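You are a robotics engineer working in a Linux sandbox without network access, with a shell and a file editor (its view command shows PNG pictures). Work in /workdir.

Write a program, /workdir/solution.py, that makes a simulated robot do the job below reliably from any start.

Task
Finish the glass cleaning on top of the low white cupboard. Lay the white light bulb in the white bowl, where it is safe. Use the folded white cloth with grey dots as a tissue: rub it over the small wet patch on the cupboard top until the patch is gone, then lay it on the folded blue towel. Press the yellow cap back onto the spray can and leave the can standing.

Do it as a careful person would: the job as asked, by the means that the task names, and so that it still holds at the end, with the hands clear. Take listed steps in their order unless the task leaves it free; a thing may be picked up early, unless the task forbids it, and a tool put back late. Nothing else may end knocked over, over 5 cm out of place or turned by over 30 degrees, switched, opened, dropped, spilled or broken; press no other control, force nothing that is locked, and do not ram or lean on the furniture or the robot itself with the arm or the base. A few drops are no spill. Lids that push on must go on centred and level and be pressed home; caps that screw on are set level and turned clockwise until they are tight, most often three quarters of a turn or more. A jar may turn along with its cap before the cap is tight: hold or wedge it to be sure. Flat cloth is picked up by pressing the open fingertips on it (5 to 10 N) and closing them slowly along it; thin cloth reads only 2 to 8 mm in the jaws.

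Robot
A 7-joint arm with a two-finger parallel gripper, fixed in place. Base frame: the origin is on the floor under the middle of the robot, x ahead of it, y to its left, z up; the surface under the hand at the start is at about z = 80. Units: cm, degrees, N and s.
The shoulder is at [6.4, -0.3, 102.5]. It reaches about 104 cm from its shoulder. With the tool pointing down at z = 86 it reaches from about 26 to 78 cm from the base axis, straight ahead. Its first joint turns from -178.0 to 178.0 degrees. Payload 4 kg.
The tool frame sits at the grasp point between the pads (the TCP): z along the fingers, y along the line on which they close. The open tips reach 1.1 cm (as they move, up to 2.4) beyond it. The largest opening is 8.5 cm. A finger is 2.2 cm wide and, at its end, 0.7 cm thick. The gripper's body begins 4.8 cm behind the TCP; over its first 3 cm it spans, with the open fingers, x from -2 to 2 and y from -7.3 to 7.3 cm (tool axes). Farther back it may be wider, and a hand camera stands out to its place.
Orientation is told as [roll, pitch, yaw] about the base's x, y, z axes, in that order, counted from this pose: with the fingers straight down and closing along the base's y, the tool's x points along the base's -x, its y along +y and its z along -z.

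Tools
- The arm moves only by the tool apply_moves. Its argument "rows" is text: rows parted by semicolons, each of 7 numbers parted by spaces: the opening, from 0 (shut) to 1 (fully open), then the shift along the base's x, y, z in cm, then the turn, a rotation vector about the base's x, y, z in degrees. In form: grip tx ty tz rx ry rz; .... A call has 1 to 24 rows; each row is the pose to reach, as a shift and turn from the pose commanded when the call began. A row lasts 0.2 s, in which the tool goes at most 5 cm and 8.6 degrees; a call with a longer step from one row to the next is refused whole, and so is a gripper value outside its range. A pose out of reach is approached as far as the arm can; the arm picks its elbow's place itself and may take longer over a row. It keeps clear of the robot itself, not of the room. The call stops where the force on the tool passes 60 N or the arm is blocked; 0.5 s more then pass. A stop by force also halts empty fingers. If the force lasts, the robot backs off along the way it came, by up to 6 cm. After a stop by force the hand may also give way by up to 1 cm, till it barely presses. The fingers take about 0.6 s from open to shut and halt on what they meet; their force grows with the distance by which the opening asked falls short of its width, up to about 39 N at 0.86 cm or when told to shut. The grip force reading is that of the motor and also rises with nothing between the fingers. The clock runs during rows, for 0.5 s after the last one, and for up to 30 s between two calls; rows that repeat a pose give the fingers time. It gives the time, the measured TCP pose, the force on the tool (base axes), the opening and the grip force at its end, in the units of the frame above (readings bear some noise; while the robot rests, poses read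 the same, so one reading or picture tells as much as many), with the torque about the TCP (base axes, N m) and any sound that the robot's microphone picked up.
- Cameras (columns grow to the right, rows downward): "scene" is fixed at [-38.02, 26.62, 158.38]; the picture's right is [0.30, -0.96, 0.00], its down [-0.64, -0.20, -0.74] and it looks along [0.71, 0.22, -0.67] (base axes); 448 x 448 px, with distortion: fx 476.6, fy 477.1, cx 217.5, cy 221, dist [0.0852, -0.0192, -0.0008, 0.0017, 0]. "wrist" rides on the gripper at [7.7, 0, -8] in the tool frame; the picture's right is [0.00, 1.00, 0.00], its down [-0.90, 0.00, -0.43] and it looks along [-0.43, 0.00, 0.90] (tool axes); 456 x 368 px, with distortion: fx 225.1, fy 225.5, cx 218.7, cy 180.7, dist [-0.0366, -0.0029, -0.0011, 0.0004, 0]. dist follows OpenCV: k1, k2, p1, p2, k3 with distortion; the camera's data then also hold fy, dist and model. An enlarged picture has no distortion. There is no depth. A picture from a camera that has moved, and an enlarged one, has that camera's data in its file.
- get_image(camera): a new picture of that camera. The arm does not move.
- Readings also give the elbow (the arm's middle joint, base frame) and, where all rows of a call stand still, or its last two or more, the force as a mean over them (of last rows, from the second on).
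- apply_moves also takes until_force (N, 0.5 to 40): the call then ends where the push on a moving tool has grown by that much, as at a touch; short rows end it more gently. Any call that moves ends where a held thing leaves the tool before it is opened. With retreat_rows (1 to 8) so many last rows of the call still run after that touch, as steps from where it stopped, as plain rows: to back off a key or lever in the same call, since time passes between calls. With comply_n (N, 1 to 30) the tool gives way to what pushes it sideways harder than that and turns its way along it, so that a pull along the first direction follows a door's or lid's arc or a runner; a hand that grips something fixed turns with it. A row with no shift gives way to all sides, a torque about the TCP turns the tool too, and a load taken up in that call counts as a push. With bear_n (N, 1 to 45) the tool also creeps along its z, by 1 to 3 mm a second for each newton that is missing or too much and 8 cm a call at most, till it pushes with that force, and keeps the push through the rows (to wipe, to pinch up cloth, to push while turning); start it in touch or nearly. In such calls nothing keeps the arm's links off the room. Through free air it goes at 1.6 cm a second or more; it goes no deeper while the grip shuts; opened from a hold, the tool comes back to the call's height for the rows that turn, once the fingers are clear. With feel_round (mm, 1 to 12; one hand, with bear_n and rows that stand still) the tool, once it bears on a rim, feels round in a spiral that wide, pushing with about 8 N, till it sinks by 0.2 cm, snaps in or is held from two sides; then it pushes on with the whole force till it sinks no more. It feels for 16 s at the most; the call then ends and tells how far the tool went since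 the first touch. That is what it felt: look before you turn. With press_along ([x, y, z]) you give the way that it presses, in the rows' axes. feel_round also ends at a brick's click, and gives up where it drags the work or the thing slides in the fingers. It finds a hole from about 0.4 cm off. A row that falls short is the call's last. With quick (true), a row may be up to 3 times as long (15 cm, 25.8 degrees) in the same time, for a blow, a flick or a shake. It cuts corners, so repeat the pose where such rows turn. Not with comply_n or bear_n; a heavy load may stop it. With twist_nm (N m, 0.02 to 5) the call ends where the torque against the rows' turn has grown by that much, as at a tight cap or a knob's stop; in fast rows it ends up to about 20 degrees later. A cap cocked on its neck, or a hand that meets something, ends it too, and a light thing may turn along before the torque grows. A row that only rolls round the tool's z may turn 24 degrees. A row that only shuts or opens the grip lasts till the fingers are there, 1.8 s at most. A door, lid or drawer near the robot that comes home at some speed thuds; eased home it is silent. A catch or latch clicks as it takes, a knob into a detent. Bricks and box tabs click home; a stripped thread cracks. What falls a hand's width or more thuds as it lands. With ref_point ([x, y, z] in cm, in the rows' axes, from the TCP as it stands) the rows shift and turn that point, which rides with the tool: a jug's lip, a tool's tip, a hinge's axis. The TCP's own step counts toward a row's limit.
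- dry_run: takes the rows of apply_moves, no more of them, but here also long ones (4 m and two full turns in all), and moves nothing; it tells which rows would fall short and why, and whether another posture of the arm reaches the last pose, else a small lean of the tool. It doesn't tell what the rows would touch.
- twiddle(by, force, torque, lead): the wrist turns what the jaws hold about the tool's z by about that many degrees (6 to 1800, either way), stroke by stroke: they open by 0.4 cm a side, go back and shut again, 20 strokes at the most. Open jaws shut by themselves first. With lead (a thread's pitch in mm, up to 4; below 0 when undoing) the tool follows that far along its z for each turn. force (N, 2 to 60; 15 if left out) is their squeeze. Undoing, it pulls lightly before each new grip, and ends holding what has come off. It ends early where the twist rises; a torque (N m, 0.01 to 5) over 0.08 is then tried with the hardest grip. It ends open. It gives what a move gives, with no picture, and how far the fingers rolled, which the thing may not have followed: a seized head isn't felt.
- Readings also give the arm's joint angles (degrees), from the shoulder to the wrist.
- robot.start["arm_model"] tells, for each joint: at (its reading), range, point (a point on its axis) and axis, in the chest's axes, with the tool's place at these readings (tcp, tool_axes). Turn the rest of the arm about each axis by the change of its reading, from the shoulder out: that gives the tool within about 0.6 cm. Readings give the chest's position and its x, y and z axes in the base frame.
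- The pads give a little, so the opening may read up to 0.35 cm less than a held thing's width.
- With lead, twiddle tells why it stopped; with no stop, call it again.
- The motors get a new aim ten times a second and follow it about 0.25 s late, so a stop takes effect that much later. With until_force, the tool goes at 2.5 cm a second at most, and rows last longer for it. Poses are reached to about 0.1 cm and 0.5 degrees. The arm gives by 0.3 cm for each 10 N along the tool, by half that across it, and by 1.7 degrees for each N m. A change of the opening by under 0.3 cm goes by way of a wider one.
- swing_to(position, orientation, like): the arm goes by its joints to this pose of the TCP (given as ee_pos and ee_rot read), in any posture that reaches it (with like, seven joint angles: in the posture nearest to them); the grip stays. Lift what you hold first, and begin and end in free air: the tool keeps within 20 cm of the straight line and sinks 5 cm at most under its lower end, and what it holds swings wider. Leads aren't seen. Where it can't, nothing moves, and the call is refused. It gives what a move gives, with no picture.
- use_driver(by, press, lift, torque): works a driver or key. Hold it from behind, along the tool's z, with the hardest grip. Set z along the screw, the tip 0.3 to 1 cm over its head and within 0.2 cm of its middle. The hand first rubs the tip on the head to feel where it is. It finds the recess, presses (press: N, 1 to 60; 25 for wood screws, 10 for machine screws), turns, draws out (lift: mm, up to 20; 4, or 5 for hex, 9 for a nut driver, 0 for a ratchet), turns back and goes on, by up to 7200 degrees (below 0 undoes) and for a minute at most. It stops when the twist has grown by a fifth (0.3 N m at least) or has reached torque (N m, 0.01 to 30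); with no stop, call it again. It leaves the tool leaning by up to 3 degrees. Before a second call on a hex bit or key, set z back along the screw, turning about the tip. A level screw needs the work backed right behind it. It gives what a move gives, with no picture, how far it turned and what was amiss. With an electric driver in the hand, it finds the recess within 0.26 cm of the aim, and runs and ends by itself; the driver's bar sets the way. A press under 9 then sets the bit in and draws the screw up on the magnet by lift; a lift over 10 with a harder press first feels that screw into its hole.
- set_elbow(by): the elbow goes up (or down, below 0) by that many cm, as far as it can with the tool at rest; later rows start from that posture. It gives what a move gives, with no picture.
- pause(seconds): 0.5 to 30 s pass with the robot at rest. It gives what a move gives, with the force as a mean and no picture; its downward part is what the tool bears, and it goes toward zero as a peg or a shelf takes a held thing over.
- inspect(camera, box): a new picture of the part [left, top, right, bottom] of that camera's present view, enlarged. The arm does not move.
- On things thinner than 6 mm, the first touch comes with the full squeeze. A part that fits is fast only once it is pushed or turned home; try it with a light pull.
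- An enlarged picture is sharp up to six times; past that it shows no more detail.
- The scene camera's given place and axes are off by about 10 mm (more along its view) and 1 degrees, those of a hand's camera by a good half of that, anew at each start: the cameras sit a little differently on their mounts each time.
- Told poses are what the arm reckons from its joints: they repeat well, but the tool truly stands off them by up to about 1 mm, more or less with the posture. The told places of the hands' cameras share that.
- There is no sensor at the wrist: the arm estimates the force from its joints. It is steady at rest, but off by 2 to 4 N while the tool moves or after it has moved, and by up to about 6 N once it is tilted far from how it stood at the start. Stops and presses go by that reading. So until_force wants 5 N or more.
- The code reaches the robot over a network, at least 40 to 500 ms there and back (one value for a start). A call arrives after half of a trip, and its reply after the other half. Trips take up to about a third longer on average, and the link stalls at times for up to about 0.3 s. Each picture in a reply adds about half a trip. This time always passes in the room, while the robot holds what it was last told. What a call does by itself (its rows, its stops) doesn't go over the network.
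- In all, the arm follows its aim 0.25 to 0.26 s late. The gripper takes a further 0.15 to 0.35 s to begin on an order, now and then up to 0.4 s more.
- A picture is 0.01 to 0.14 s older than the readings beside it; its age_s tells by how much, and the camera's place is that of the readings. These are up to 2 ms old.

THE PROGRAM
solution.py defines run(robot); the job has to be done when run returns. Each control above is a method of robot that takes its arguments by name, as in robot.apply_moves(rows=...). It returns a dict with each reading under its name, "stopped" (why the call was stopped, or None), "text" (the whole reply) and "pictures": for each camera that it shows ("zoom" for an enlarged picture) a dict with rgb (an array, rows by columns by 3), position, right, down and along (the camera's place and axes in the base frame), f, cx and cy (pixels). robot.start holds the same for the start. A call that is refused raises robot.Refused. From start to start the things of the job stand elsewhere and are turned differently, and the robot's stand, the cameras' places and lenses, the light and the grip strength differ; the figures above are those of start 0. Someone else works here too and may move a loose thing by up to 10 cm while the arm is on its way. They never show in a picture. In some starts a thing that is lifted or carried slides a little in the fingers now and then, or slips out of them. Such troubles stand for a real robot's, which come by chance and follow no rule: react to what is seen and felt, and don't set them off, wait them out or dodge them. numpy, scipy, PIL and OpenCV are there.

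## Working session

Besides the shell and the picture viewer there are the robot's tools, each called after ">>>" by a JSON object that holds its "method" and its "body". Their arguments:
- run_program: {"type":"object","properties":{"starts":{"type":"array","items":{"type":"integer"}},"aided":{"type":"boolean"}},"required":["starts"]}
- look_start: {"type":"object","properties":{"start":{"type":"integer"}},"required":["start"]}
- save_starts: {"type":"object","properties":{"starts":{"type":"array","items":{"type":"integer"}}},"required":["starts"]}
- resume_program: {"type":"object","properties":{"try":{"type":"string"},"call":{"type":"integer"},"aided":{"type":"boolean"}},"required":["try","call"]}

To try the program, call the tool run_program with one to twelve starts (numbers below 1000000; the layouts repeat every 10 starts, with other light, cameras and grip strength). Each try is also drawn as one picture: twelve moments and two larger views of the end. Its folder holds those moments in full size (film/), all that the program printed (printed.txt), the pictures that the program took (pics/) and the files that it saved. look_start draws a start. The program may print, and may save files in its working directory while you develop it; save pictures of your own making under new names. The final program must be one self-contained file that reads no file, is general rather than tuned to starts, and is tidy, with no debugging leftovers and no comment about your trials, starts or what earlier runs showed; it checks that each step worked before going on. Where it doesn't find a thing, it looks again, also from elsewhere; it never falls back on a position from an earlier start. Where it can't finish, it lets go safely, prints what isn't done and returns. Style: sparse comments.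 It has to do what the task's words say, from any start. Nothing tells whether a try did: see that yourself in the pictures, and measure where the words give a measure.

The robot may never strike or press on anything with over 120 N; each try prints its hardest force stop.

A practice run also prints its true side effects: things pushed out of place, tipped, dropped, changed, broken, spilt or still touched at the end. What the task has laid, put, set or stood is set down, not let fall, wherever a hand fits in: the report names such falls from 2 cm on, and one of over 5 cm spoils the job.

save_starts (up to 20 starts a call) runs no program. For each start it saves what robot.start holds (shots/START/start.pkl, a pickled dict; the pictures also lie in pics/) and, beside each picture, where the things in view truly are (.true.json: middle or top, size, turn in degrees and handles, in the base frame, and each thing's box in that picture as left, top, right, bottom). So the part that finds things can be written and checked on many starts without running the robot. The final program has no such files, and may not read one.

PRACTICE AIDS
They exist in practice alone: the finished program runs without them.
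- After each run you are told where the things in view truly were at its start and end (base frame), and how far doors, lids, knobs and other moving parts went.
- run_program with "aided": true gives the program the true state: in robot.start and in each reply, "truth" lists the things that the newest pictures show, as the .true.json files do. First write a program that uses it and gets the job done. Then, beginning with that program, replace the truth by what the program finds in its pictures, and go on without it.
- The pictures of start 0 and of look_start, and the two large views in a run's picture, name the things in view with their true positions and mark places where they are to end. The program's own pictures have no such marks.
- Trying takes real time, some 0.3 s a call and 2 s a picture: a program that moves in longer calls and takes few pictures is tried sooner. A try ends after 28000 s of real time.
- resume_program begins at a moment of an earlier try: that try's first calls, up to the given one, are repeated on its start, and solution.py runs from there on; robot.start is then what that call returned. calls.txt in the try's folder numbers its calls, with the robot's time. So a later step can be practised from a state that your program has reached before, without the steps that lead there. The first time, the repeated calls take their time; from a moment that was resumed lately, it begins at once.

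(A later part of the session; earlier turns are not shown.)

>>> {"method": "run_program", "body": {"starts": [230,231,232,233,234,237,238,239], "aided": true}}

```text
start 230: the program ran to its end; ended at 525 s after 218 calls; force stops 0; side effects: none; picture: runs/026_start230/film.png
truly, at the start (base frame, cm): light bulb middle [19.3, 75.5, 82.9], turned -150.0 degrees; serving bowl middle [52.5, 39.8, 84.0], turned -135.0 degrees; folded cleaning cloth middle [14.8, 46.1, 81.0], turned 112.0 degrees; folded hand towel middle [33.2, 29.0, 82.7], turned -135.0 degrees; furniture polish can middle [22.7, 64.7, 89.7], turned -100.0 degrees; lid middle [37.5, 54.5, 82.6], turned -135.0 degrees
truly, at the end (base frame, cm): light bulb middle [52.6, 39.8, 83.7], turned -156.0 degrees; serving bowl middle [52.6, 39.8, 84.0], turned -135.0 degrees; folded cleaning cloth middle [32.1, 29.3, 86.5], turned 100.0 degrees; folded hand towel middle [33.2, 29.0, 82.7], turned -135.0 degrees; furniture polish can middle [22.6, 64.9, 89.7], turned -80.0 degrees; lid middle [22.6, 64.9, 99.0], turned -99.0 degrees
truly, parts that move: left low cupboard door turns from 0 (shut) to 108 (open) degrees: 0 at the start, 0 to 0 on the way, 0 at the end; right low cupboard door turns from 0 (shut) to 108 (open) degrees: 0 at the start, 0 to 0 on the way, 0 at the end
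find_top ok call 10 pic 5 t 17.4 cpu 9
   {'cap': [33.0, 36.1], 'can': [29.7, 53.6], 'bowl': [33.2, 14.8], 'bulb': [32.7, 64.2], 'cloth': [11.1, 45.9], 'towel': [11.7, 20.6], 'patch': [14.7, 65.8]}
  SHIFT bulb [32.9 64.2 82.9] -> [26.2 66.7 82.9] call 12
  spot bulb pic 6 err 0.3 at [33.  64.1 82.9] from [26.2 66.7 82.9]
stow_bulb ok call 30 pic 10 t 67.9 cpu 7
  SHIFT cloth [11.  45.9 80. ] -> [14.3 50.3 80. ] call 32
  spot cloth pic 11 err 0.1 at [12.1 59.6 80. ] from [14.7 65.8 80. ]
wipe ok call 75 pic 17 t 176.6 cpu 4
  spot cloth pic 19 err 0.0 at [ 6.1 60.9 80. ] from [ 5. 66. 80.]
  SHIFT towel [11.9 21.2 80. ] -> [15.  25.6 80. ] call 100
lay_cloth: the towel is not where it was seen
   call 102 ['lay_cloth:1329', 'bring:1596', 'bring:1046'] [ 31.55  33.81 102.16] 2.01
  MOVED cloth [2.8, 61.0, 83.5] 118.0 -> [1.7, 60.0, 81.0] 118.0 0 call 108 hand [1.12, 49.13, 111.97]
  spot towel pic 22 err 0.8 at [11.8 20.  80. ] from [15.  25.6 80. ]
  spot cloth pic 23 err 0.2 at [11.4 64.8 80. ] from [ 4.9 65.5 80. ]
  MOVED cloth [-1.6, 58.8, 90.4] 131.0 -> [14.0, 49.7, 82.6] 120.0 14 call 135 hand [21.06, 35.31, 103.54]
  call 135 None stopped in row 16: the held thing left the tool; the command [21.06, 35.31, 103.54] 0.0 
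lay_cloth: it slipped out of the fingers
   call 135 ['lay_cloth:1329', 'bring:1596', 'bring:1040', 'travel:818', 'follow:768', 'send:757', 'take:739'] [ 21.06  35.31 103.54] 0.0
  MOVED cloth [14.0, 49.7, 82.6] 120.0 -> [13.6, 50.3, 81.0] 120.0 0 call 136 hand [21.01, 35.34, 103.52]
  spot cloth pic 32 err 0.2 at [ 7.8 60.4 80. ] from [ 5.2 65.9 80. ]
  MOVED cloth [32.2, 29.5, 87.5] 98.0 -> [32.1, 29.3, 86.5] 100.0 0 call 186 hand [25.93, 15.81, 97.5]
lay_cloth ok call 190 pic 37 t 483.0 cpu 14
  SHIFT cap [32.9 35.9 82.6] -> [37.  35.9 82.6] call 193
  spot cap pic 39 err 0.2 at [32.7 35.7 82.6] from [37.  35.9 82.6]
  SHIFT can [29.5 53.4 80. ] -> [28.9 61.8 80. ] call 201
  spot can pic 41 err 0.3 at [29.8 53.4 80. ] from [28.9 61.8 80. ]
  call 209 snap stopped in row 12: the force on the tool changed by as much  [22.6, 64.93, 99.27] 5.68 
fit_cap ok call 212 pic 44 t 517.5 cpu 1
done

start 231: the program ran to its end; ended at 352 s after 150 calls; force stops 0; side effects: none; picture: runs/026_start231/film.png
truly, at the start (base frame, cm): light bulb middle [17.7, 74.2, 82.9], turned 103.0 degrees; serving bowl middle [56.1, 43.4, 84.0], turned -135.0 degrees; folded cleaning cloth middle [22.0, 48.3, 81.0], turned 43.0 degrees; folded hand towel middle [36.8, 32.5, 82.7], turned -135.0 degrees; furniture polish can middle [30.3, 65.2, 89.7], turned 79.0 degrees
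truly, at the end (base frame, cm): light bulb middle [56.0, 43.2, 83.8], turned 103.0 degrees; serving bowl middle [56.1, 43.4, 84.0], turned -135.0 degrees; folded cleaning cloth middle [37.3, 29.3, 86.5], turned -5.0 degrees; folded hand towel middle [36.8, 32.5, 82.7], turned -135.0 degrees; furniture polish can middle [30.2, 65.2, 89.7], turned 79.0 degrees; lid middle [30.2, 65.2, 99.0], turned -125.0 degrees
truly, parts that move: left low cupboard door turns from 0 (shut) to 108 (open) degrees: 0 at the start, 0 to 0 on the way, -0 at the end; right low cupboard door turns from 0 (shut) to 108 (open) degrees: 0 at the start, 0 to 0 on the way, 0 at the end
find_top ok call 10 pic 5 t 17.0 cpu 8
   {'cap': [33.0, 36.4], 'can': [30.3, 48.9], 'bowl': [33.4, 15.2], 'bulb': [29.2, 66.1], 'cloth': [12.7, 42.7], 'towel': [12.3, 20.5], 'patch': [14.8, 66.1]}
  SHIFT bulb [29.3 66.1 82.9] -> [30.1 61.3 82.9] call 12
  spot bulb pic 6 err 0.1 at [29.2 66.1 82.9] from [30.1 61.3 82.9]
stow_bulb ok call 29 pic 10 t 64.4 cpu 6
  SHIFT cloth [12.8 42.6 80. ] -> [ 9.8 40.  80. ] call 31
  spot cloth pic 15 err 0.2 at [12.1 53.2 80. ] from [11.  48.2 80. ]
wipe ok call 82 pic 18 t 191.6 cpu 4
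  spot cloth pic 20 err 0.2 at [ 7.8 60.1 80. ] from [ 4.8 66.5 80. ]
  SHIFT towel [11.6 21.4 80. ] -> [10.5 17.4 80. ] call 107
  MOVED cloth [36.3, 30.4, 88.3] -3.0 -> [37.3, 29.3, 86.5] -5.0 0 call 116 hand [28.25, 18.08, 96.71]
lay_cloth ok call 120 pic 25 t 305.9 cpu 4
  SHIFT cap [33.1 36.3 82.6] -> [37.3 42.1 82.6] call 123
  spot cap pic 27 err 0.3 at [32.9 36.3 82.6] from [37.3 42.1 82.6]
  SHIFT can [30.5 48.9 80. ] -> [36.2 44.7 80. ] call 133
  spot can pic 29 err 0.2 at [30.5 49.1 80. ] from [36.2 44.7 80. ]
  call 141 snap stopped in row 11: the force on the tool changed by as much  [30.28, 65.2, 99.2] 5.64 
fit_cap ok call 144 pic 32 t 344.8 cpu 2
done

start 232: the program ran to its end; ended at 704 s after 403 calls; force stops 0; side effects: none; picture: runs/026_start232/film.png
truly, at the start (base frame, cm): light bulb middle [10.8, 84.4, 82.9], turned 39.0 degrees; serving bowl middle [52.5, 39.8, 84.0], turned -135.0 degrees; folded cleaning cloth middle [14.7, 48.2, 81.0], turned 69.0 degrees; folded hand towel middle [33.2, 29.0, 82.7], turned -135.0 degrees; furniture polish can middle [27.7, 66.5, 89.7], turned -104.0 degrees; lid middle [37.5, 54.5, 82.6], turned -135.0 degrees
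truly, at the end (base frame, cm): light bulb middle [51.9, 39.3, 84.0], turned 34.0 degrees; serving bowl middle [52.5, 39.8, 84.0], turned -135.0 degrees; folded cleaning cloth middle [33.9, 27.1, 86.5], turned 88.0 degrees; folded hand towel middle [32.7, 29.3, 82.7], turned -137.0 degrees; furniture polish can middle [27.7, 66.5, 89.7], turned -104.0 degrees; lid middle [37.5, 54.6, 82.6], turned -135.0 degrees
truly, parts that move: left low cupboard door turns from 0 (shut) to 108 (open) degrees: 0 at the start, 0 to 0 on the way, 0 at the end; right low cupboard door turns from 0 (shut) to 108 (open) degrees: 0 at the start, 0 to 0 on the way, 0 at the end
 cap pic 33 err 0.1 at [33.1 35.8 82.6] from [28.9 40.7 82.6]
  SHIFT can [34.6 51.3 80. ] -> [36.2 44.4 80. ] call 176
fit_cap: the can is not where it was seen
   call 178 ['fit_cap:1470', 'bring:1596', 'bring:1046'] [ 30.94  56.23 104.24] 5.68
  not seen can pic 36 [0.49]
  spot can pic 39 err 0.1 at [34.7 51.3 80. ] from [36.2 44.4 80. ]
  not seen can pic 40 [0.2]
  not seen can pic 44 [0.22]
fit_cap: cannot find the can
   call 200 ['fit_cap:1455', 'find:1015'] [ 30.1   58.25 105.84] 8.51
  not seen can pic 45 [0.18]
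  not seen can pic 49 [0.21]
  not seen can pic 53 [0.22]
fit_cap: cannot find the can
   call 219 ['fit_cap:1455', 'find:1015'] [ 30.11  58.34 105.74] 8.51
  not seen can pic 54 [0.2]
  not seen can pic 58 [0.22]
  not seen can pic 62 [0.22]
fit_cap: cannot find the can
   call 238 ['fit_cap:1455', 'find:1015'] [ 30.13  58.36 105.81] 8.51
  not seen can pic 63 [0.17]
  not seen can pic 67 [0.23]
  not seen can pic 71 [0.23]
fit_cap: cannot find the can
   call 257 ['fit_cap:1455', 'find:1015'] [ 30.11  58.38 105.82] 8.51
  not seen can pic 72 [0.17]
  not seen can pic 76 [0.21]
  not seen can pic 80 [0.22]
fit_cap: cannot find the can
   call 276 ['fit_cap:1455', 'find:1015'] [ 30.14  58.22 105.84] 8.51
fit_cap FAILED call 277 pic 81 t 538.8 cpu 16
  not seen can pic 84 [0.18]
  not seen can pic 88 [0.22]
  not seen can pic 92 [0.22]
fit_cap: cannot find the can
   call 301 ['fit_cap:1455', 'find:1015'] [ 30.08  58.31 105.79] 8.51
  not seen can pic 93 [0.2]
  not seen can pic 97 [0.21]
  not seen can pic 101 [0.23]
fit_cap: cannot find the can
   call 320 ['fit_cap:1455', 'find:1015'] [ 30.07  58.28 105.8 ] 8.51
  not seen can pic 102 [0.18]
  not seen can pic 106 [0.21]
  not seen can pic 110 [0.23]
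fit_cap: cannot find the can
   call 339 ['fit_cap:1455', 'find:1015'] [ 30.12  58.29 105.83] 8.51
  not seen can pic 111 [0.17]
  not seen can pic 115 [0.21]
  not seen can pic 119 [0.21]
fit_cap: cannot find the can
   call 358 ['fit_cap:1455', 'find:1015'] [ 30.12  58.19 105.75] 8.51
  not seen can pic 120 [0.17]
  not seen can pic 124 [0.21]
  not seen can pic 128 [0.22]
fit_cap: cannot find the can
   call 377 ['fit_cap:1455', 'find:1015'] [ 30.2   58.28 105.82] 8.51
  not seen can pic 129 [0.16]
  not seen can pic 133 [0.21]
  not seen can pic 137 [0.21]
fit_cap: cannot find the can
   call 396 ['fit_cap:1455', 'find:1015'] [ 30.14  58.31 105.8 ] 8.51
fit_cap FAILED call 397 pic 138 t 697.7 cpu 20
NOT DONE: the cap is not on the can

start 233: the program ran to its end; ended at 623 s after 354 calls; force stops 0; side effects: none; picture: runs/026_start233/film.png
truly, at the start (base frame, cm): light bulb middle [12.1, 77.4, 82.9], turned -47.0 degrees; serving bowl middle [52.5, 46.9, 84.0], turned -135.0 degrees; folded cleaning cloth middle [16.3, 54.5, 81.0], turned -135.0 degrees; folded hand towel middle [33.2, 36.1, 82.7], turned -135.0 degrees; furniture polish can middle [26.4, 64.5, 89.7], turned 141.0 degrees
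truly, at the end (base frame, cm): light bulb middle [52.3, 47.0, 83.8], turned -45.0 degrees; serving bowl middle [52.5, 47.0, 84.0], turned -135.0 degrees; folded cleaning cloth middle [34.1, 33.6, 86.5], turned -169.0 degrees; folded hand towel middle [33.2, 36.1, 82.7], turned -135.0 degrees; furniture polish can middle [26.3, 64.9, 89.7], turned 143.0 degrees; lid middle [37.5, 61.4, 82.6], turned -135.0 degrees
truly, parts that move: left low cupboard door turns from 0 (shut) to 108 (open) degrees: 0 at the start, 0 to 0 on the way, -0 at the end; right low cupboard door turns from 0 (shut) to 108 (open) degrees: 0 at the start, 0 to 0 on the way, 0 at the end
t cap pic 26 err 0.4 at [32.7 36.2 82.6] from [36.7 41.1 82.6]
  SHIFT can [27.  46.3 80. ] -> [33.8 45.3 80. ] call 127
fit_cap: the can is not where it was seen
   call 129 ['fit_cap:1470', 'bring:1596', 'bring:1046'] [ 29.42  61.83 104.34] 5.68
  not seen can pic 29 [0.16]
  spot can pic 32 err 0.4 at [27.  46.6 80. ] from [33.8 45.3 80. ]
  not seen can pic 33 [0.17]
  not seen can pic 37 [0.23]
fit_cap: cannot find the can
   call 151 ['fit_cap:1455', 'find:1015'] [ 28.93  56.43 105.86] 8.48
  not seen can pic 38 [0.17]
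  not seen can pic 42 [0.19]
  not seen can pic 46 [0.23]
fit_cap: cannot find the can
   call 170 ['fit_cap:1455', 'find:1015'] [ 28.86  56.47 105.82] 8.48
  not seen can pic 47 [0.17]
  not seen can pic 51 [0.15]
  not seen can pic 55 [0.23]
fit_cap: cannot find the can
   call 189 ['fit_cap:1455', 'find:1015'] [ 28.92  56.47 105.79] 8.48
  not seen can pic 56 [0.17]
  not seen can pic 60 [0.18]
  not seen can pic 64 [0.22]
fit_cap: cannot find the can
   call 208 ['fit_cap:1455', 'find:1015'] [ 28.97  56.31 105.93] 8.48
  not seen can pic 65 [0.16]
  not seen can pic 69 [0.17]
  not seen can pic 73 [0.24]
fit_cap: cannot find the can
   call 227 ['fit_cap:1455', 'find:1015'] [ 29.07  56.32 105.86] 8.48
fit_cap FAILED call 228 pic 74 t 442.0 cpu 20
  not seen can pic 77 [0.16]
  not seen can pic 81 [0.19]
  not seen can pic 85 [0.23]
fit_cap: cannot find the can
   call 252 ['fit_cap:1455', 'find:1015'] [ 29.03  56.41 105.8 ] 8.48
  not seen can pic 86 [0.2]
  not seen can pic 90 [0.18]
  not seen can pic 94 [0.23]
fit_cap: cannot find the can
   call 271 ['fit_cap:1455', 'find:1015'] [ 29.01  56.35 105.89] 8.48
  not seen can pic 95 [0.18]
  not seen can pic 99 [0.17]
  not seen can pic 103 [0.24]
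fit_cap: cannot find the can
   call 290 ['fit_cap:1455', 'find:1015'] [ 29.03  56.4  105.86] 8.48
  not seen can pic 104 [0.18]
  not seen can pic 108 [0.17]
  not seen can pic 112 [0.22]
fit_cap: cannot find the can
   call 309 ['fit_cap:1455', 'find:1015'] [ 29.06  56.31 105.8 ] 8.48
  not seen can pic 113 [0.18]
  not seen can pic 117 [0.16]
  not seen can pic 121 [0.23]
fit_cap: cannot find the can
   call 328 ['fit_cap:1455', 'find:1015'] [ 29.08  56.4  105.84] 8.48
  not seen can pic 122 [0.16]
  not seen can pic 126 [0.17]
  not seen can pic 130 [0.23]
fit_cap: cannot find the can
   call 347 ['fit_cap:1455', 'find:1015'] [ 28.97  56.34 105.84] 8.48
fit_cap FAILED call 348 pic 131 t 613.8 cpu 20
NOT DONE: the cap is not on the can

start 234: the program ran to its end; ended at 460 s after 189 calls; force stops 0; side effects: none; picture: runs/026_start234/film.png
truly, at the start (base frame, cm): light bulb middle [54.3, 56.9, 82.9], turned -180.0 degrees; serving bowl middle [65.3, -4.0, 84.0], turned 180.0 degrees; folded cleaning cloth middle [46.4, 24.9, 81.0], turned 11.0 degrees; folded hand towel middle [44.0, 2.0, 82.7], turned 180.0 degrees; furniture polish can middle [65.7, 25.4, 89.7], turned 102.0 degrees; lid middle [65.0, 17.0, 82.6], turned 180.0 degrees
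truly, at the end (base frame, cm): light bulb middle [65.2, -4.1, 83.7], turned 175.0 degrees; serving bowl middle [65.3, -4.0, 84.0], turned 180.0 degrees; folded cleaning cloth middle [43.6, 0.4, 86.5], turned 55.0 degrees; folded hand towel middle [43.5, 2.8, 82.7], turned 177.0 degrees; furniture polish can middle [65.8, 25.4, 89.7], turned 102.0 degrees; lid middle [65.8, 25.4, 99.0], turned 147.0 degrees
truly, parts that move: left low cupboard door turns from 0 (shut) to 108 (open) degrees: 0 at the start, 0 to 0 on the way, 0 at the end; right low cupboard door turns from 0 (shut) to 108 (open) degrees: 0 at the start, 0 to 0 on the way, 0 at the end
find_top ok call 11 pic 5 t 18.9 cpu 8
   {'cap': [33.0, 36.3], 'can': [33.6, 44.5], 'bowl': [33.3, 15.1], 'bulb': [19.9, 76.5], 'cloth': [14.2, 44.0], 'towel': [12.8, 20.6], 'patch': [14.5, 66.4]}
  SHIFT bulb [20.  76.  82.9] -> [24.4 72.  82.9] call 13
  spot bulb pic 6 err 0.2 at [19.6 76.2 82.9] from [24.4 72.  82.9]
stow_bulb ok call 30 pic 10 t 66.4 cpu 6
  SHIFT cloth [14.3 43.8 80. ] -> [19.2 49.6 80. ] call 32
  spot cloth pic 11 err 0.1 at [11.2 59.4 80. ] from [14.5 66.4 80. ]
wipe ok call 83 pic 18 t 197.5 cpu 4
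  spot cloth pic 20 err 0.1 at [ 8.8 60.5 80. ] from [ 5.1 65.5 80. ]
  SHIFT towel [11.9 21.4 80. ] -> [10.1 28.3 80. ] call 116
lay_cloth: the towel is not where it was seen
   call 118 ['lay_cloth:1329', 'bring:1596', 'bring:1046'] [ 41.21   8.77 102.12] 2.05
  MOVED cloth [45.4, 46.4, 83.6] 71.0 -> [43.9, 46.4, 81.0] 71.0 0 call 124 hand [35.52, 39.72, 111.98]
  spot towel pic 24 err 0.6 at [11.9 20.5 80. ] from [10.1 28.3 80. ]
  spot cloth pic 25 err 0.0 at [11.6 65.5 80. ] from [ 5.2 66.6 80. ]
  MOVED cloth [44.3, 0.6, 88.4] 54.0 -> [43.6, 0.4, 86.5] 55.0 0 call 156 hand [30.37, -4.66, 97.01]
lay_cloth ok call 160 pic 30 t 407.1 cpu 8
  SHIFT cap [32.8 36.2 82.6] -> [31.8 30.6 82.6] call 163
  spot cap pic 32 err 0.1 at [32.9 36.1 82.6] from [31.8 30.6 82.6]
  SHIFT can [33.4 44.6 80. ] -> [26.4 43.8 80. ] call 172
  spot can pic 34 err 0.0 at [33.5 44.6 80. ] from [26.4 43.8 80. ]
  call 180 snap stopped in row 11: the force on the tool changed by as much  [65.73, 25.31, 99.28] 5.6 
fit_cap ok call 183 pic 37 t 451.7 cpu 2
done

start 237: the program ran to its end; ended at 345 s after 156 calls; force stops 0; side effects: none; picture: runs/026_start237/film.png
truly, at the start (base frame, cm): light bulb middle [27.5, 79.6, 82.9], turned -57.0 degrees; serving bowl middle [56.1, 43.4, 84.0], turned -135.0 degrees; folded cleaning cloth middle [24.1, 51.8, 81.0], turned -63.0 degrees; folded hand towel middle [36.8, 32.5, 82.7], turned -135.0 degrees; furniture polish can middle [35.7, 67.3, 89.7], turned -48.0 degrees
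truly, at the end (base frame, cm): light bulb middle [56.1, 44.2, 83.7], turned -62.0 degrees; serving bowl middle [55.9, 43.6, 84.0], turned -134.0 degrees; folded cleaning cloth middle [35.6, 30.1, 88.1], turned -80.0 degrees; folded hand towel middle [36.8, 32.5, 82.7], turned -135.0 degrees; furniture polish can middle [35.6, 67.4, 89.7], turned -51.0 degrees; lid middle [35.6, 67.4, 99.0], turned -127.0 degrees
truly, parts that move: left low cupboard door turns from 0 (shut) to 108 (open) degrees: 0 at the start, 0 to 0 on the way, -0 at the end; right low cupboard door turns from 0 (shut) to 108 (open) degrees: 0 at the start, 0 to 0 on the way, 0 at the end
find_top ok call 10 pic 5 t 16.8 cpu 9
   {'cap': [32.6, 36.3], 'can': [35.3, 46.2], 'bowl': [32.7, 15.1], 'bulb': [38.0, 58.8], 'cloth': [16.1, 44.0], 'towel': [11.8, 20.6], 'patch': [14.6, 66.1]}
  SHIFT bulb [38.1 58.9 82.9] -> [35.7 62.6 82.9] call 12
  spot bulb pic 6 err 0.2 at [38.  58.8 82.9] from [35.7 62.6 82.9]
stow_bulb ok call 30 pic 10 t 72.6 cpu 12
  SHIFT cloth [16.1 44.1 80. ] -> [ 8.6 47.1 80. ] call 32
  spot cloth pic 11 err 0.3 at [20.4 58.2 80. ] from [14.  64.3 80. ]
wipe ok call 83 pic 18 t 191.3 cpu 4
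  spot cloth pic 20 err 0.2 at [ 8.5 60.  80. ] from [ 5.1 65.7 80. ]
  SHIFT towel [11.  21.3 80. ] -> [ 9.7 16.7 80. ] call 115
lay_cloth ok call 128 pic 26 t 303.9 cpu 5
  SHIFT cap [32.6 36.2 82.6] -> [23.2 38.5 82.6] call 131
  spot cap pic 28 err 0.2 at [32.6 36.2 82.6] from [23.2 38.5 82.6]
  SHIFT can [35.4 46.6 80. ] -> [34.4 56.2 80. ] call 139
  spot can pic 30 err 0.1 at [35.4 46.6 80. ] from [34.4 56.2 80. ]
  call 147 snap stopped in row 13: the force on the tool changed by as much  [35.7, 67.44, 99.28] 5.59 
fit_cap ok call 150 pic 33 t 338.2 cpu 2
done

start 238: the program ran to its end; ended at 731 s after 397 calls; force stops 0; side effects: none; picture: runs/026_start238/film.png
truly, at the start (base frame, cm): light bulb middle [27.6, 69.1, 82.9], turned 50.0 degrees; serving bowl middle [52.5, 39.8, 84.0], turned -135.0 degrees; folded cleaning cloth middle [13.7, 49.5, 81.0], turned -35.0 degrees; folded hand towel middle [33.2, 29.0, 82.7], turned -135.0 degrees; furniture polish can middle [28.9, 57.9, 89.7], turned -87.0 degrees
truly, at the end (base frame, cm): light bulb middle [52.4, 39.4, 83.9], turned 65.0 degrees; serving bowl middle [52.5, 39.8, 84.0], turned -135.0 degrees; folded cleaning cloth middle [32.8, 27.5, 86.5], turned -3.0 degrees; folded hand towel middle [33.2, 29.0, 82.7], turned -135.0 degrees; furniture polish can middle [28.9, 57.9, 89.7], turned -87.0 degrees; lid middle [37.4, 54.4, 82.6], turned -135.0 degrees
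truly, parts that move: left low cupboard door turns from 0 (shut) to 108 (open) degrees: 0 at the start, 0 to 0 on the way, 0 at the end; right low cupboard door turns from 0 (shut) to 108 (open) degrees: 0 at the start, 0 to 0 on the way, 0 at the end
t cap pic 32 err 0.4 at [32.8 36.2 82.6] from [37.2 38.2 82.6]
  SHIFT can [29.5 44.7 80. ] -> [36.9 44.7 80. ] call 170
fit_cap: the can is not where it was seen
   call 172 ['fit_cap:1470', 'bring:1596', 'bring:1046'] [ 31.46  56.66 104.28] 5.68
  not seen can pic 35 [0.27]
  spot can pic 38 err 0.2 at [29.3 44.8 80. ] from [36.9 44.7 80. ]
  not seen can pic 39 [0.22]
  not seen can pic 43 [0.26]
fit_cap: cannot find the can
   call 194 ['fit_cap:1455', 'find:1015'] [ 30.93  49.48 105.81] 8.52
  not seen can pic 44 [0.2]
  not seen can pic 48 [0.23]
  not seen can pic 52 [0.26]
fit_cap: cannot find the can
   call 213 ['fit_cap:1455', 'find:1015'] [ 30.97  49.46 105.83] 8.52
  not seen can pic 53 [0.21]
  not seen can pic 57 [0.22]
  not seen can pic 61 [0.26]
fit_cap: cannot find the can
   call 232 ['fit_cap:1455', 'find:1015'] [ 30.86  49.51 105.82] 8.52
  not seen can pic 62 [0.2]
  not seen can pic 66 [0.22]
  not seen can pic 70 [0.26]
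fit_cap: cannot find the can
   call 251 ['fit_cap:1455', 'find:1015'] [ 30.86  49.56 105.79] 8.52
  not seen can pic 71 [0.2]
  not seen can pic 75 [0.22]
  not seen can pic 79 [0.26]
fit_cap: cannot find the can
   call 270 ['fit_cap:1455', 'find:1015'] [ 30.83  49.54 105.77] 8.52
fit_cap FAILED call 271 pic 80 t 556.6 cpu 16
  not seen can pic 83 [0.21]
  not seen can pic 87 [0.22]
  not seen can pic 91 [0.25]
fit_cap: cannot find the can
   call 295 ['fit_cap:1455', 'find:1015'] [ 31.06  49.42 105.89] 8.52
  not seen can pic 92 [0.21]
  not seen can pic 96 [0.2]
  not seen can pic 100 [0.24]
fit_cap: cannot find the can
   call 314 ['fit_cap:1455', 'find:1015'] [ 30.93  49.46 105.79] 8.52
  not seen can pic 101 [0.21]
  not seen can pic 105 [0.21]
  not seen can pic 109 [0.25]
fit_cap: cannot find the can
   call 333 ['fit_cap:1455', 'find:1015'] [ 30.95  49.54 105.83] 8.52
  not seen can pic 110 [0.21]
  not seen can pic 114 [0.22]
  not seen can pic 118 [0.26]
fit_cap: cannot find the can
   call 352 ['fit_cap:1455', 'find:1015'] [ 30.97  49.49 105.81] 8.52
  not seen can pic 119 [0.21]
  not seen can pic 123 [0.21]
  not seen can pic 127 [0.24]
fit_cap: cannot find the can
   call 371 ['fit_cap:1455', 'find:1015'] [ 30.94  49.48 105.78] 8.52
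  not seen can pic 128 [0.19]
  not seen can pic 132 [0.21]
  not seen can pic 136 [0.26]
fit_cap: cannot find the can
   call 390 ['fit_cap:1455', 'find:1015'] [ 30.94  49.44 105.75] 8.52
fit_cap FAILED call 391 pic 137 t 723.1 cpu 21
NOT DONE: the cap is not on the can

start 239: the program ran to its end; ended at 597 s after 349 calls; force stops 0; side effects: none; picture: runs/026_start239/film.png
truly, at the start (base frame, cm): light bulb middle [75.1, 50.2, 82.9], turned 56.0 degrees; serving bowl middle [70.3, -9.0, 84.0], turned 180.0 degrees; folded cleaning cloth middle [50.6, 23.0, 81.0], turned -83.0 degrees; folded hand towel middle [49.0, -3.0, 82.7], turned 180.0 degrees; furniture polish can middle [68.5, 29.4, 89.7], turned 79.0 degrees; lid middle [70.0, 12.0, 82.6], turned 180.0 degrees
truly, at the end (base frame, cm): light bulb middle [69.9, -9.2, 83.9], turned 61.0 degrees; serving bowl middle [70.3, -9.0, 84.0], turned 180.0 degrees; folded cleaning cloth middle [47.4, -3.7, 88.0], turned -131.0 degrees; folded hand towel middle [49.0, -3.0, 82.7], turned 180.0 degrees; furniture polish can middle [68.5, 29.4, 89.7], turned 79.0 degrees; lid middle [70.0, 12.1, 82.6], turned 179.0 degrees
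truly, parts that move: left low cupboard door turns from 0 (shut) to 108 (open) degrees: 0 at the start, 0 to 0 on the way, 0 at the end; right low cupboard door turns from 0 (shut) to 108 (open) degrees: 0 at the start, 0 to 0 on the way, 0 at the end
spot cap pic 25 err 0.3 at [32.8 36.3 82.6] from [28.9 45.1 82.6]
  SHIFT can [31.2 53.9 80. ] -> [30.8 61.  80. ] call 122
fit_cap: the can is not where it was seen
   call 124 ['fit_cap:1470', 'bring:1596', 'bring:1046'] [ 62.02  32.81 104.34] 5.68
  not seen can pic 28 [0.4]
  spot can pic 31 err 0.0 at [31.2 54.  80. ] from [30.8 61.  80. ]
  not seen can pic 32 [0.22]
  not seen can pic 36 [0.25]
fit_cap: cannot find the can
   call 146 ['fit_cap:1455', 'find:1015'] [ 64.38  22.05 105.82] 8.48
  not seen can pic 37 [0.21]
  not seen can pic 41 [0.22]
  not seen can pic 45 [0.24]
fit_cap: cannot find the can
   call 165 ['fit_cap:1455', 'find:1015'] [ 64.37  22.08 105.83] 8.48
  not seen can pic 46 [0.22]
  not seen can pic 50 [0.22]
  not seen can pic 54 [0.25]
fit_cap: cannot find the can
   call 184 ['fit_cap:1455', 'find:1015'] [ 64.46  22.09 105.81] 8.48
  not seen can pic 55 [0.2]
  not seen can pic 59 [0.21]
  not seen can pic 63 [0.24]
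fit_cap: cannot find the can
   call 203 ['fit_cap:1455', 'find:1015'] [ 64.41  22.1  105.86] 8.48
  not seen can pic 64 [0.21]
  not seen can pic 68 [0.22]
  not seen can pic 72 [0.24]
fit_cap: cannot find the can
   call 222 ['fit_cap:1455', 'find:1015'] [ 64.41  22.12 105.82] 8.48
fit_cap FAILED call 223 pic 73 t 425.5 cpu 17
  not seen can pic 76 [0.22]
  not seen can pic 80 [0.22]
  not seen can pic 84 [0.24]
fit_cap: cannot find the can
   call 247 ['fit_cap:1455', 'find:1015'] [ 64.38  22.08 105.82] 8.48
  not seen can pic 85 [0.22]
  not seen can pic 89 [0.2]
  not seen can pic 93 [0.24]
fit_cap: cannot find the can
   call 266 ['fit_cap:1455', 'find:1015'] [ 64.46  22.03 105.84] 8.48
  not seen can pic 94 [0.22]
  not seen can pic 98 [0.22]
  not seen can pic 102 [0.24]
fit_cap: cannot find the can
   call 285 ['fit_cap:1455', 'find:1015'] [ 64.39  22.01 105.83] 8.48
  not seen can pic 103 [0.21]
  not seen can pic 107 [0.21]
  not seen can pic 111 [0.26]
fit_cap: cannot find the can
   call 304 ['fit_cap:1455', 'find:1015'] [ 64.39  21.97 105.92] 8.48
  not seen can pic 112 [0.22]
  not seen can pic 116 [0.23]
  not seen can pic 120 [0.25]
fit_cap: cannot find the can
   call 323 ['fit_cap:1455', 'find:1015'] [ 64.42  22.14 105.8 ] 8.48
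  not seen can pic 121 [0.22]
  not seen can pic 125 [0.2]
  not seen can pic 129 [0.25]
fit_cap: cannot find the can
   call 342 ['fit_cap:1455', 'find:1015'] [ 64.44  22.14 105.86] 8.48
fit_cap FAILED call 343 pic 130 t 590.2 cpu 17
NOT DONE: the cap is not on the can
```

```bash
cd /workdir && ls && ls dev && wc -l dev/p*.py && cat build_dev.sh build_final.sh && cat dev/p1_base.py
```

```text
build_aided.sh
build_dev.sh
build_final.sh
dev
dev_bak1
dev_bak2
pics
runs
shots
solution.py
start0
tmp
aided.py
aided_job.py
core0.py
e1.py
e2.py
e3.py
e4.py
e5.py
e6.py
e7.py
e8.py
p1_base.py
p2a_view.py
p2b_mount.py
p2c_find.py
p3_plan.py
p4_job.py
p5_run.py
solution_aided_017.py
spy.py
x_cap.py
x_d1.py
x_drop.py
x_shift.py
x_wall.py
  191 dev/p1_base.py
  107 dev/p2a_view.py
   39 dev/p2b_mount.py
  201 dev/p2c_find.py
  255 dev/p3_plan.py
  718 dev/p4_job.py
    4 dev/p5_run.py
 1515 total
cat dev/p1_base.py dev/p2a_view.py dev/p2b_mount.py dev/p2c_find.py dev/p3_plan.py dev/p4_job.py dev/spy.py > solution.py
cat dev/p1_base.py dev/p2a_view.py dev/p2b_mount.py dev/p2c_find.py dev/p3_plan.py dev/p4_job.py dev/p5_run.py > solution.py
"""Finish the glass cleaning: bulb into the bowl, wipe the patch, cloth onto the towel, cap onto the can.

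Lengths are in cm, angles in degrees, positions in the robot's base frame.
"""
import copy
import heapq
import itertools
import re
from collections import namedtuple
from contextlib import suppress

import cv2
import numpy as np
from scipy import ndimage
from scipy.spatial.transform import Rotation

UP = np.array([0.0, 0.0, 1.0])
TOOL_DOWN = np.diag([-1.0, 1.0, -1.0])
CAMERA_AT = np.array([7.7, 0.0, -8.0])
OPEN, HIGH = 8.5, 112.0
WRIST_DOWN, WRIST_LEVEL = (0.0, 60.0, 0.0), (85.0, -75.0, 60.0)
# The outline of an open finger as the camera sees it: from, to, outward normal, number of points.
FINGER_EDGES = [((1.0, 4.55, 0.84), (1.0, 4.9, 0.84), (0, 0, 1), 8),
                ((0.7, 4.365, 1.0), (-0.6, 4.365, 1.0), (0, -1, 0), 8),
                ((-1.1, 4.385, 0.4), (-1.1, 4.385, -2.3), (0, -1, 0), 12),
                ((0.8, 5.71, -0.6), (0.8, 5.71, -2.5), (0, 1, 0), 10),
                ((1.1, 5.07, 0.8), (1.1, 5.07, 0.4), (0, 1, 0), 3)]
MAST, MAST_HEAD = np.array([-7.0, 17.5, 0.0]), np.array([-4.0, 17.5, 153.0])

# Sizes of the things. Profiles are (distance along the axis, radius).
TOP_Z, TOP_DEPTH, TOP_LENGTH = 80.0, 42.0, 80.0
GLOBE = 2.9
BULB = np.array([(3.15, 0.0), (2.75, 1.15), (2.0, 2.15), (1.0, 2.76), (0.0, 2.9), (-1.0, 2.82), (-1.7, 2.6),
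                 (-2.8, 2.1), (-4.0, 1.7), (-5.0, 1.5), (-5.3, 1.3), (-7.1, 1.3), (-7.6, 0.0)])
BOWL = np.array([(1.1, 0.0), (1.15, 3.5), (2.2, 5.7), (3.7, 7.2), (5.6, 8.4), (8.0, 9.0)])
BOWL_RADIUS, BOWL_HEIGHT = 9.5, 8.0
CAN_RADIUS, CAN_HEIGHT, CAN_BAND, CAN_SEAT = 2.8, 19.5, (15.7, 16.35), 16.4
CAP_RADIUS, CAP_HEIGHT = 2.85, 5.2
CAP = [(-CAP_HEIGHT / 2, CAP_RADIUS), (CAP_HEIGHT / 2, CAP_RADIUS)]
CLOTH_HALF, CLOTH_THICK, CLOTH_HANG, CLOTH_GAP, DRAPE = 8.2, 2.0, 14.0, 7.0, 13.0
CLOTH_DROOP = 3.9  # With its middle nearer than this to the edge, the cloth sags over it.
TOWEL_HALF, TOWEL_HEIGHT = np.array([12.0, 9.0]), 5.6


class Failure(Exception):
    pass


class Thing:
    """The bulb is at its globe's centre, the cap at its own; the others are at the middle of their foot."""

    def __init__(self, at, axis=UP):
        self.at, self.axis = np.array(at, float), np.array(axis, float)


def unit(v):
    v = np.asarray(v, float)
    return v / np.maximum(np.linalg.norm(v, axis=-1, keepdims=True), 1e-9)


def norm(v):
    return np.linalg.norm(v, axis=-1)


def heading(degrees):
    a = np.radians(degrees)
    return np.stack([np.cos(a), np.sin(a), np.zeros_like(a)], -1)


def bearing(v):
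    return np.degrees(np.arctan2(v[..., 1], v[..., 0]))


def angle(a, b):
    return np.degrees(np.arccos(np.clip((unit(a) * unit(b)).sum(-1), -1, 1)))


def at_height(p, z):
    p = np.array(p, float)
    p[..., 2] = z
    return p


def flat(v):
    return at_height(v, 0.0)


def turn(axis, degrees):
    return Rotation.from_rotvec(np.asarray(axis) * np.radians(np.asarray(degrees))[..., None]).as_matrix()


def leaning(toward, tilt, spin=0.0):
    """Tool axes with the fingers tilted from the vertical toward a bearing, the camera on that side."""
    toward, tilt, spin = np.broadcast_arrays(toward, tilt, spin)
    return turn(heading(toward - 90.0), tilt) @ turn(UP, toward + 180.0 + spin) @ TOOL_DOWN


def grid(*axes):
    return np.array(list(itertools.product(*axes)), float).T


def between(start, goal, fractions):
    (p, rot), (q, end) = start, goal
    f = np.asarray(fractions, float)[:, None]
    swing = Rotation.from_matrix(end @ rot.T).as_rotvec()
    return p + f * (q - p), Rotation.from_rotvec(f * swing).as_matrix() @ rot


def angle_between(rot, other):
    return np.degrees(Rotation.from_matrix(rot @ other.T).magnitude())


def trace(poses, step, degrees):
    """Evenly spaced poses along the straight legs between the given ones, without the first."""
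    legs = []
    for a, b in zip(poses, poses[1:]):
        n = max(1, int(np.ceil(max(norm(b[0] - a[0]) / step, angle_between(a[1], b[1]) / degrees))))
        legs.append(between(a, b, np.arange(1, n + 1) / n))
    return np.concatenate([leg[0] for leg in legs]), np.concatenate([leg[1] for leg in legs])


def cross_axes(axis):
    helper = np.where(np.abs(axis[..., 2:]) < 0.9, UP, [1.0, 0.0, 0.0])
    first = unit(np.cross(helper, axis))
    return first, np.cross(axis, first)


def ring(count):
    return heading(np.arange(count) * 360.0 / count)


def disc(radius, count):
    return radius * np.sqrt((np.arange(count)[:, None] + 0.5) / count) * heading(137.5 * np.arange(count))


def rectangle(half, per_side):
    """Points along the sides of a rectangle, and their outward normals."""
    normals = np.repeat(ring(4), per_side, 0)
    along = np.tile(np.linspace(-1.0, 1.0, per_side), 4)[:, None] * np.cross(UP, normals)
    return (normals + along) * [half[0], half[1], 0.0], normals


def askew(degrees):
    """The smallest turn that does the same to a square."""
    return (degrees + 45.0) % 90.0 - 45.0


def lifts(*heights):
    return [(height * UP, 0.0, 0.0) for height in heights]


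def fallen_bearings(cap, step):
    """Bearings at these steps from a lying cap's axis; all round one that is upside down."""
    return bearing(cap.axis) + np.arange(0.0, 360.0, step if abs(cap.axis[2]) < 0.5 else 15.0)


def revolved(centre, axis, profile, count=10):
    a, b = cross_axes(axis)
    round_ = ring(count)[:, :2] @ np.array([a, b])
    return np.concatenate([centre + s * axis + r * round_ for s, r in profile])


def finger_reach(width):
    """How far the fingertips stand beyond the TCP at this opening."""
    return -3.3 + np.sqrt(5.7 ** 2 - (width / 2 - 0.6) ** 2)


def finger_boxes(width):
    y, tip = width / 2, finger_reach(width)
    return [((-1.1, 1.1), (y, y + 0.7), (tip - 3.8, tip)),
            ((-0.8, 0.8), (y + 0.7, y + 1.3), (tip - 3.8, tip - 0.7)),
            ((-1.7, 1.7), (y, y + 1.9), (tip - 5.2, tip - 3.8)),
            ((-1.9, 1.9), (min(y, 1.0), y + 3.05), (tip - 6.5, tip - 4.7))]


def hand_points(width):
    """Points on the outside of the gripper, its camera and the wrist, in the tool frame."""
    boxes = finger_boxes(width)
    boxes[3] = (boxes[3][0], (width / 2 + 0.5, boxes[3][1][1]), boxes[3][2])
    boxes += [((-2.0, 2.0), (0.0, 4.0), (-10.0, -4.8)),
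              ((-1.0, 1.0), (4.0, max(6.3, width / 2 + 3.0)), (-9.8, -6.0)),
              ((6.2, 9.7), (0.0, 1.5), (-11.8, -8.0)),
              ((3.5, 7.6), (0.0, 4.7), (-16.5, -13.2)),
              ((-5.5, -3.2), (0.0, 2.0), (-12.0, -8.2))]
    points = []
    for box in boxes:
        sides = [np.linspace(lo, hi, int(np.ceil((hi - lo) / 2.3)) + 1) for lo, hi in box]
        half = grid(*sides).T
        points += [half, half * [1, -1, 1]]
    wrist = [(-z, 3.9 if z < 22 else 5.0) for z in np.arange(10.0, 36.0, 2.5)]
    return np.concatenate(points + [revolved(np.zeros(3), UP, wrist, 12)])
```

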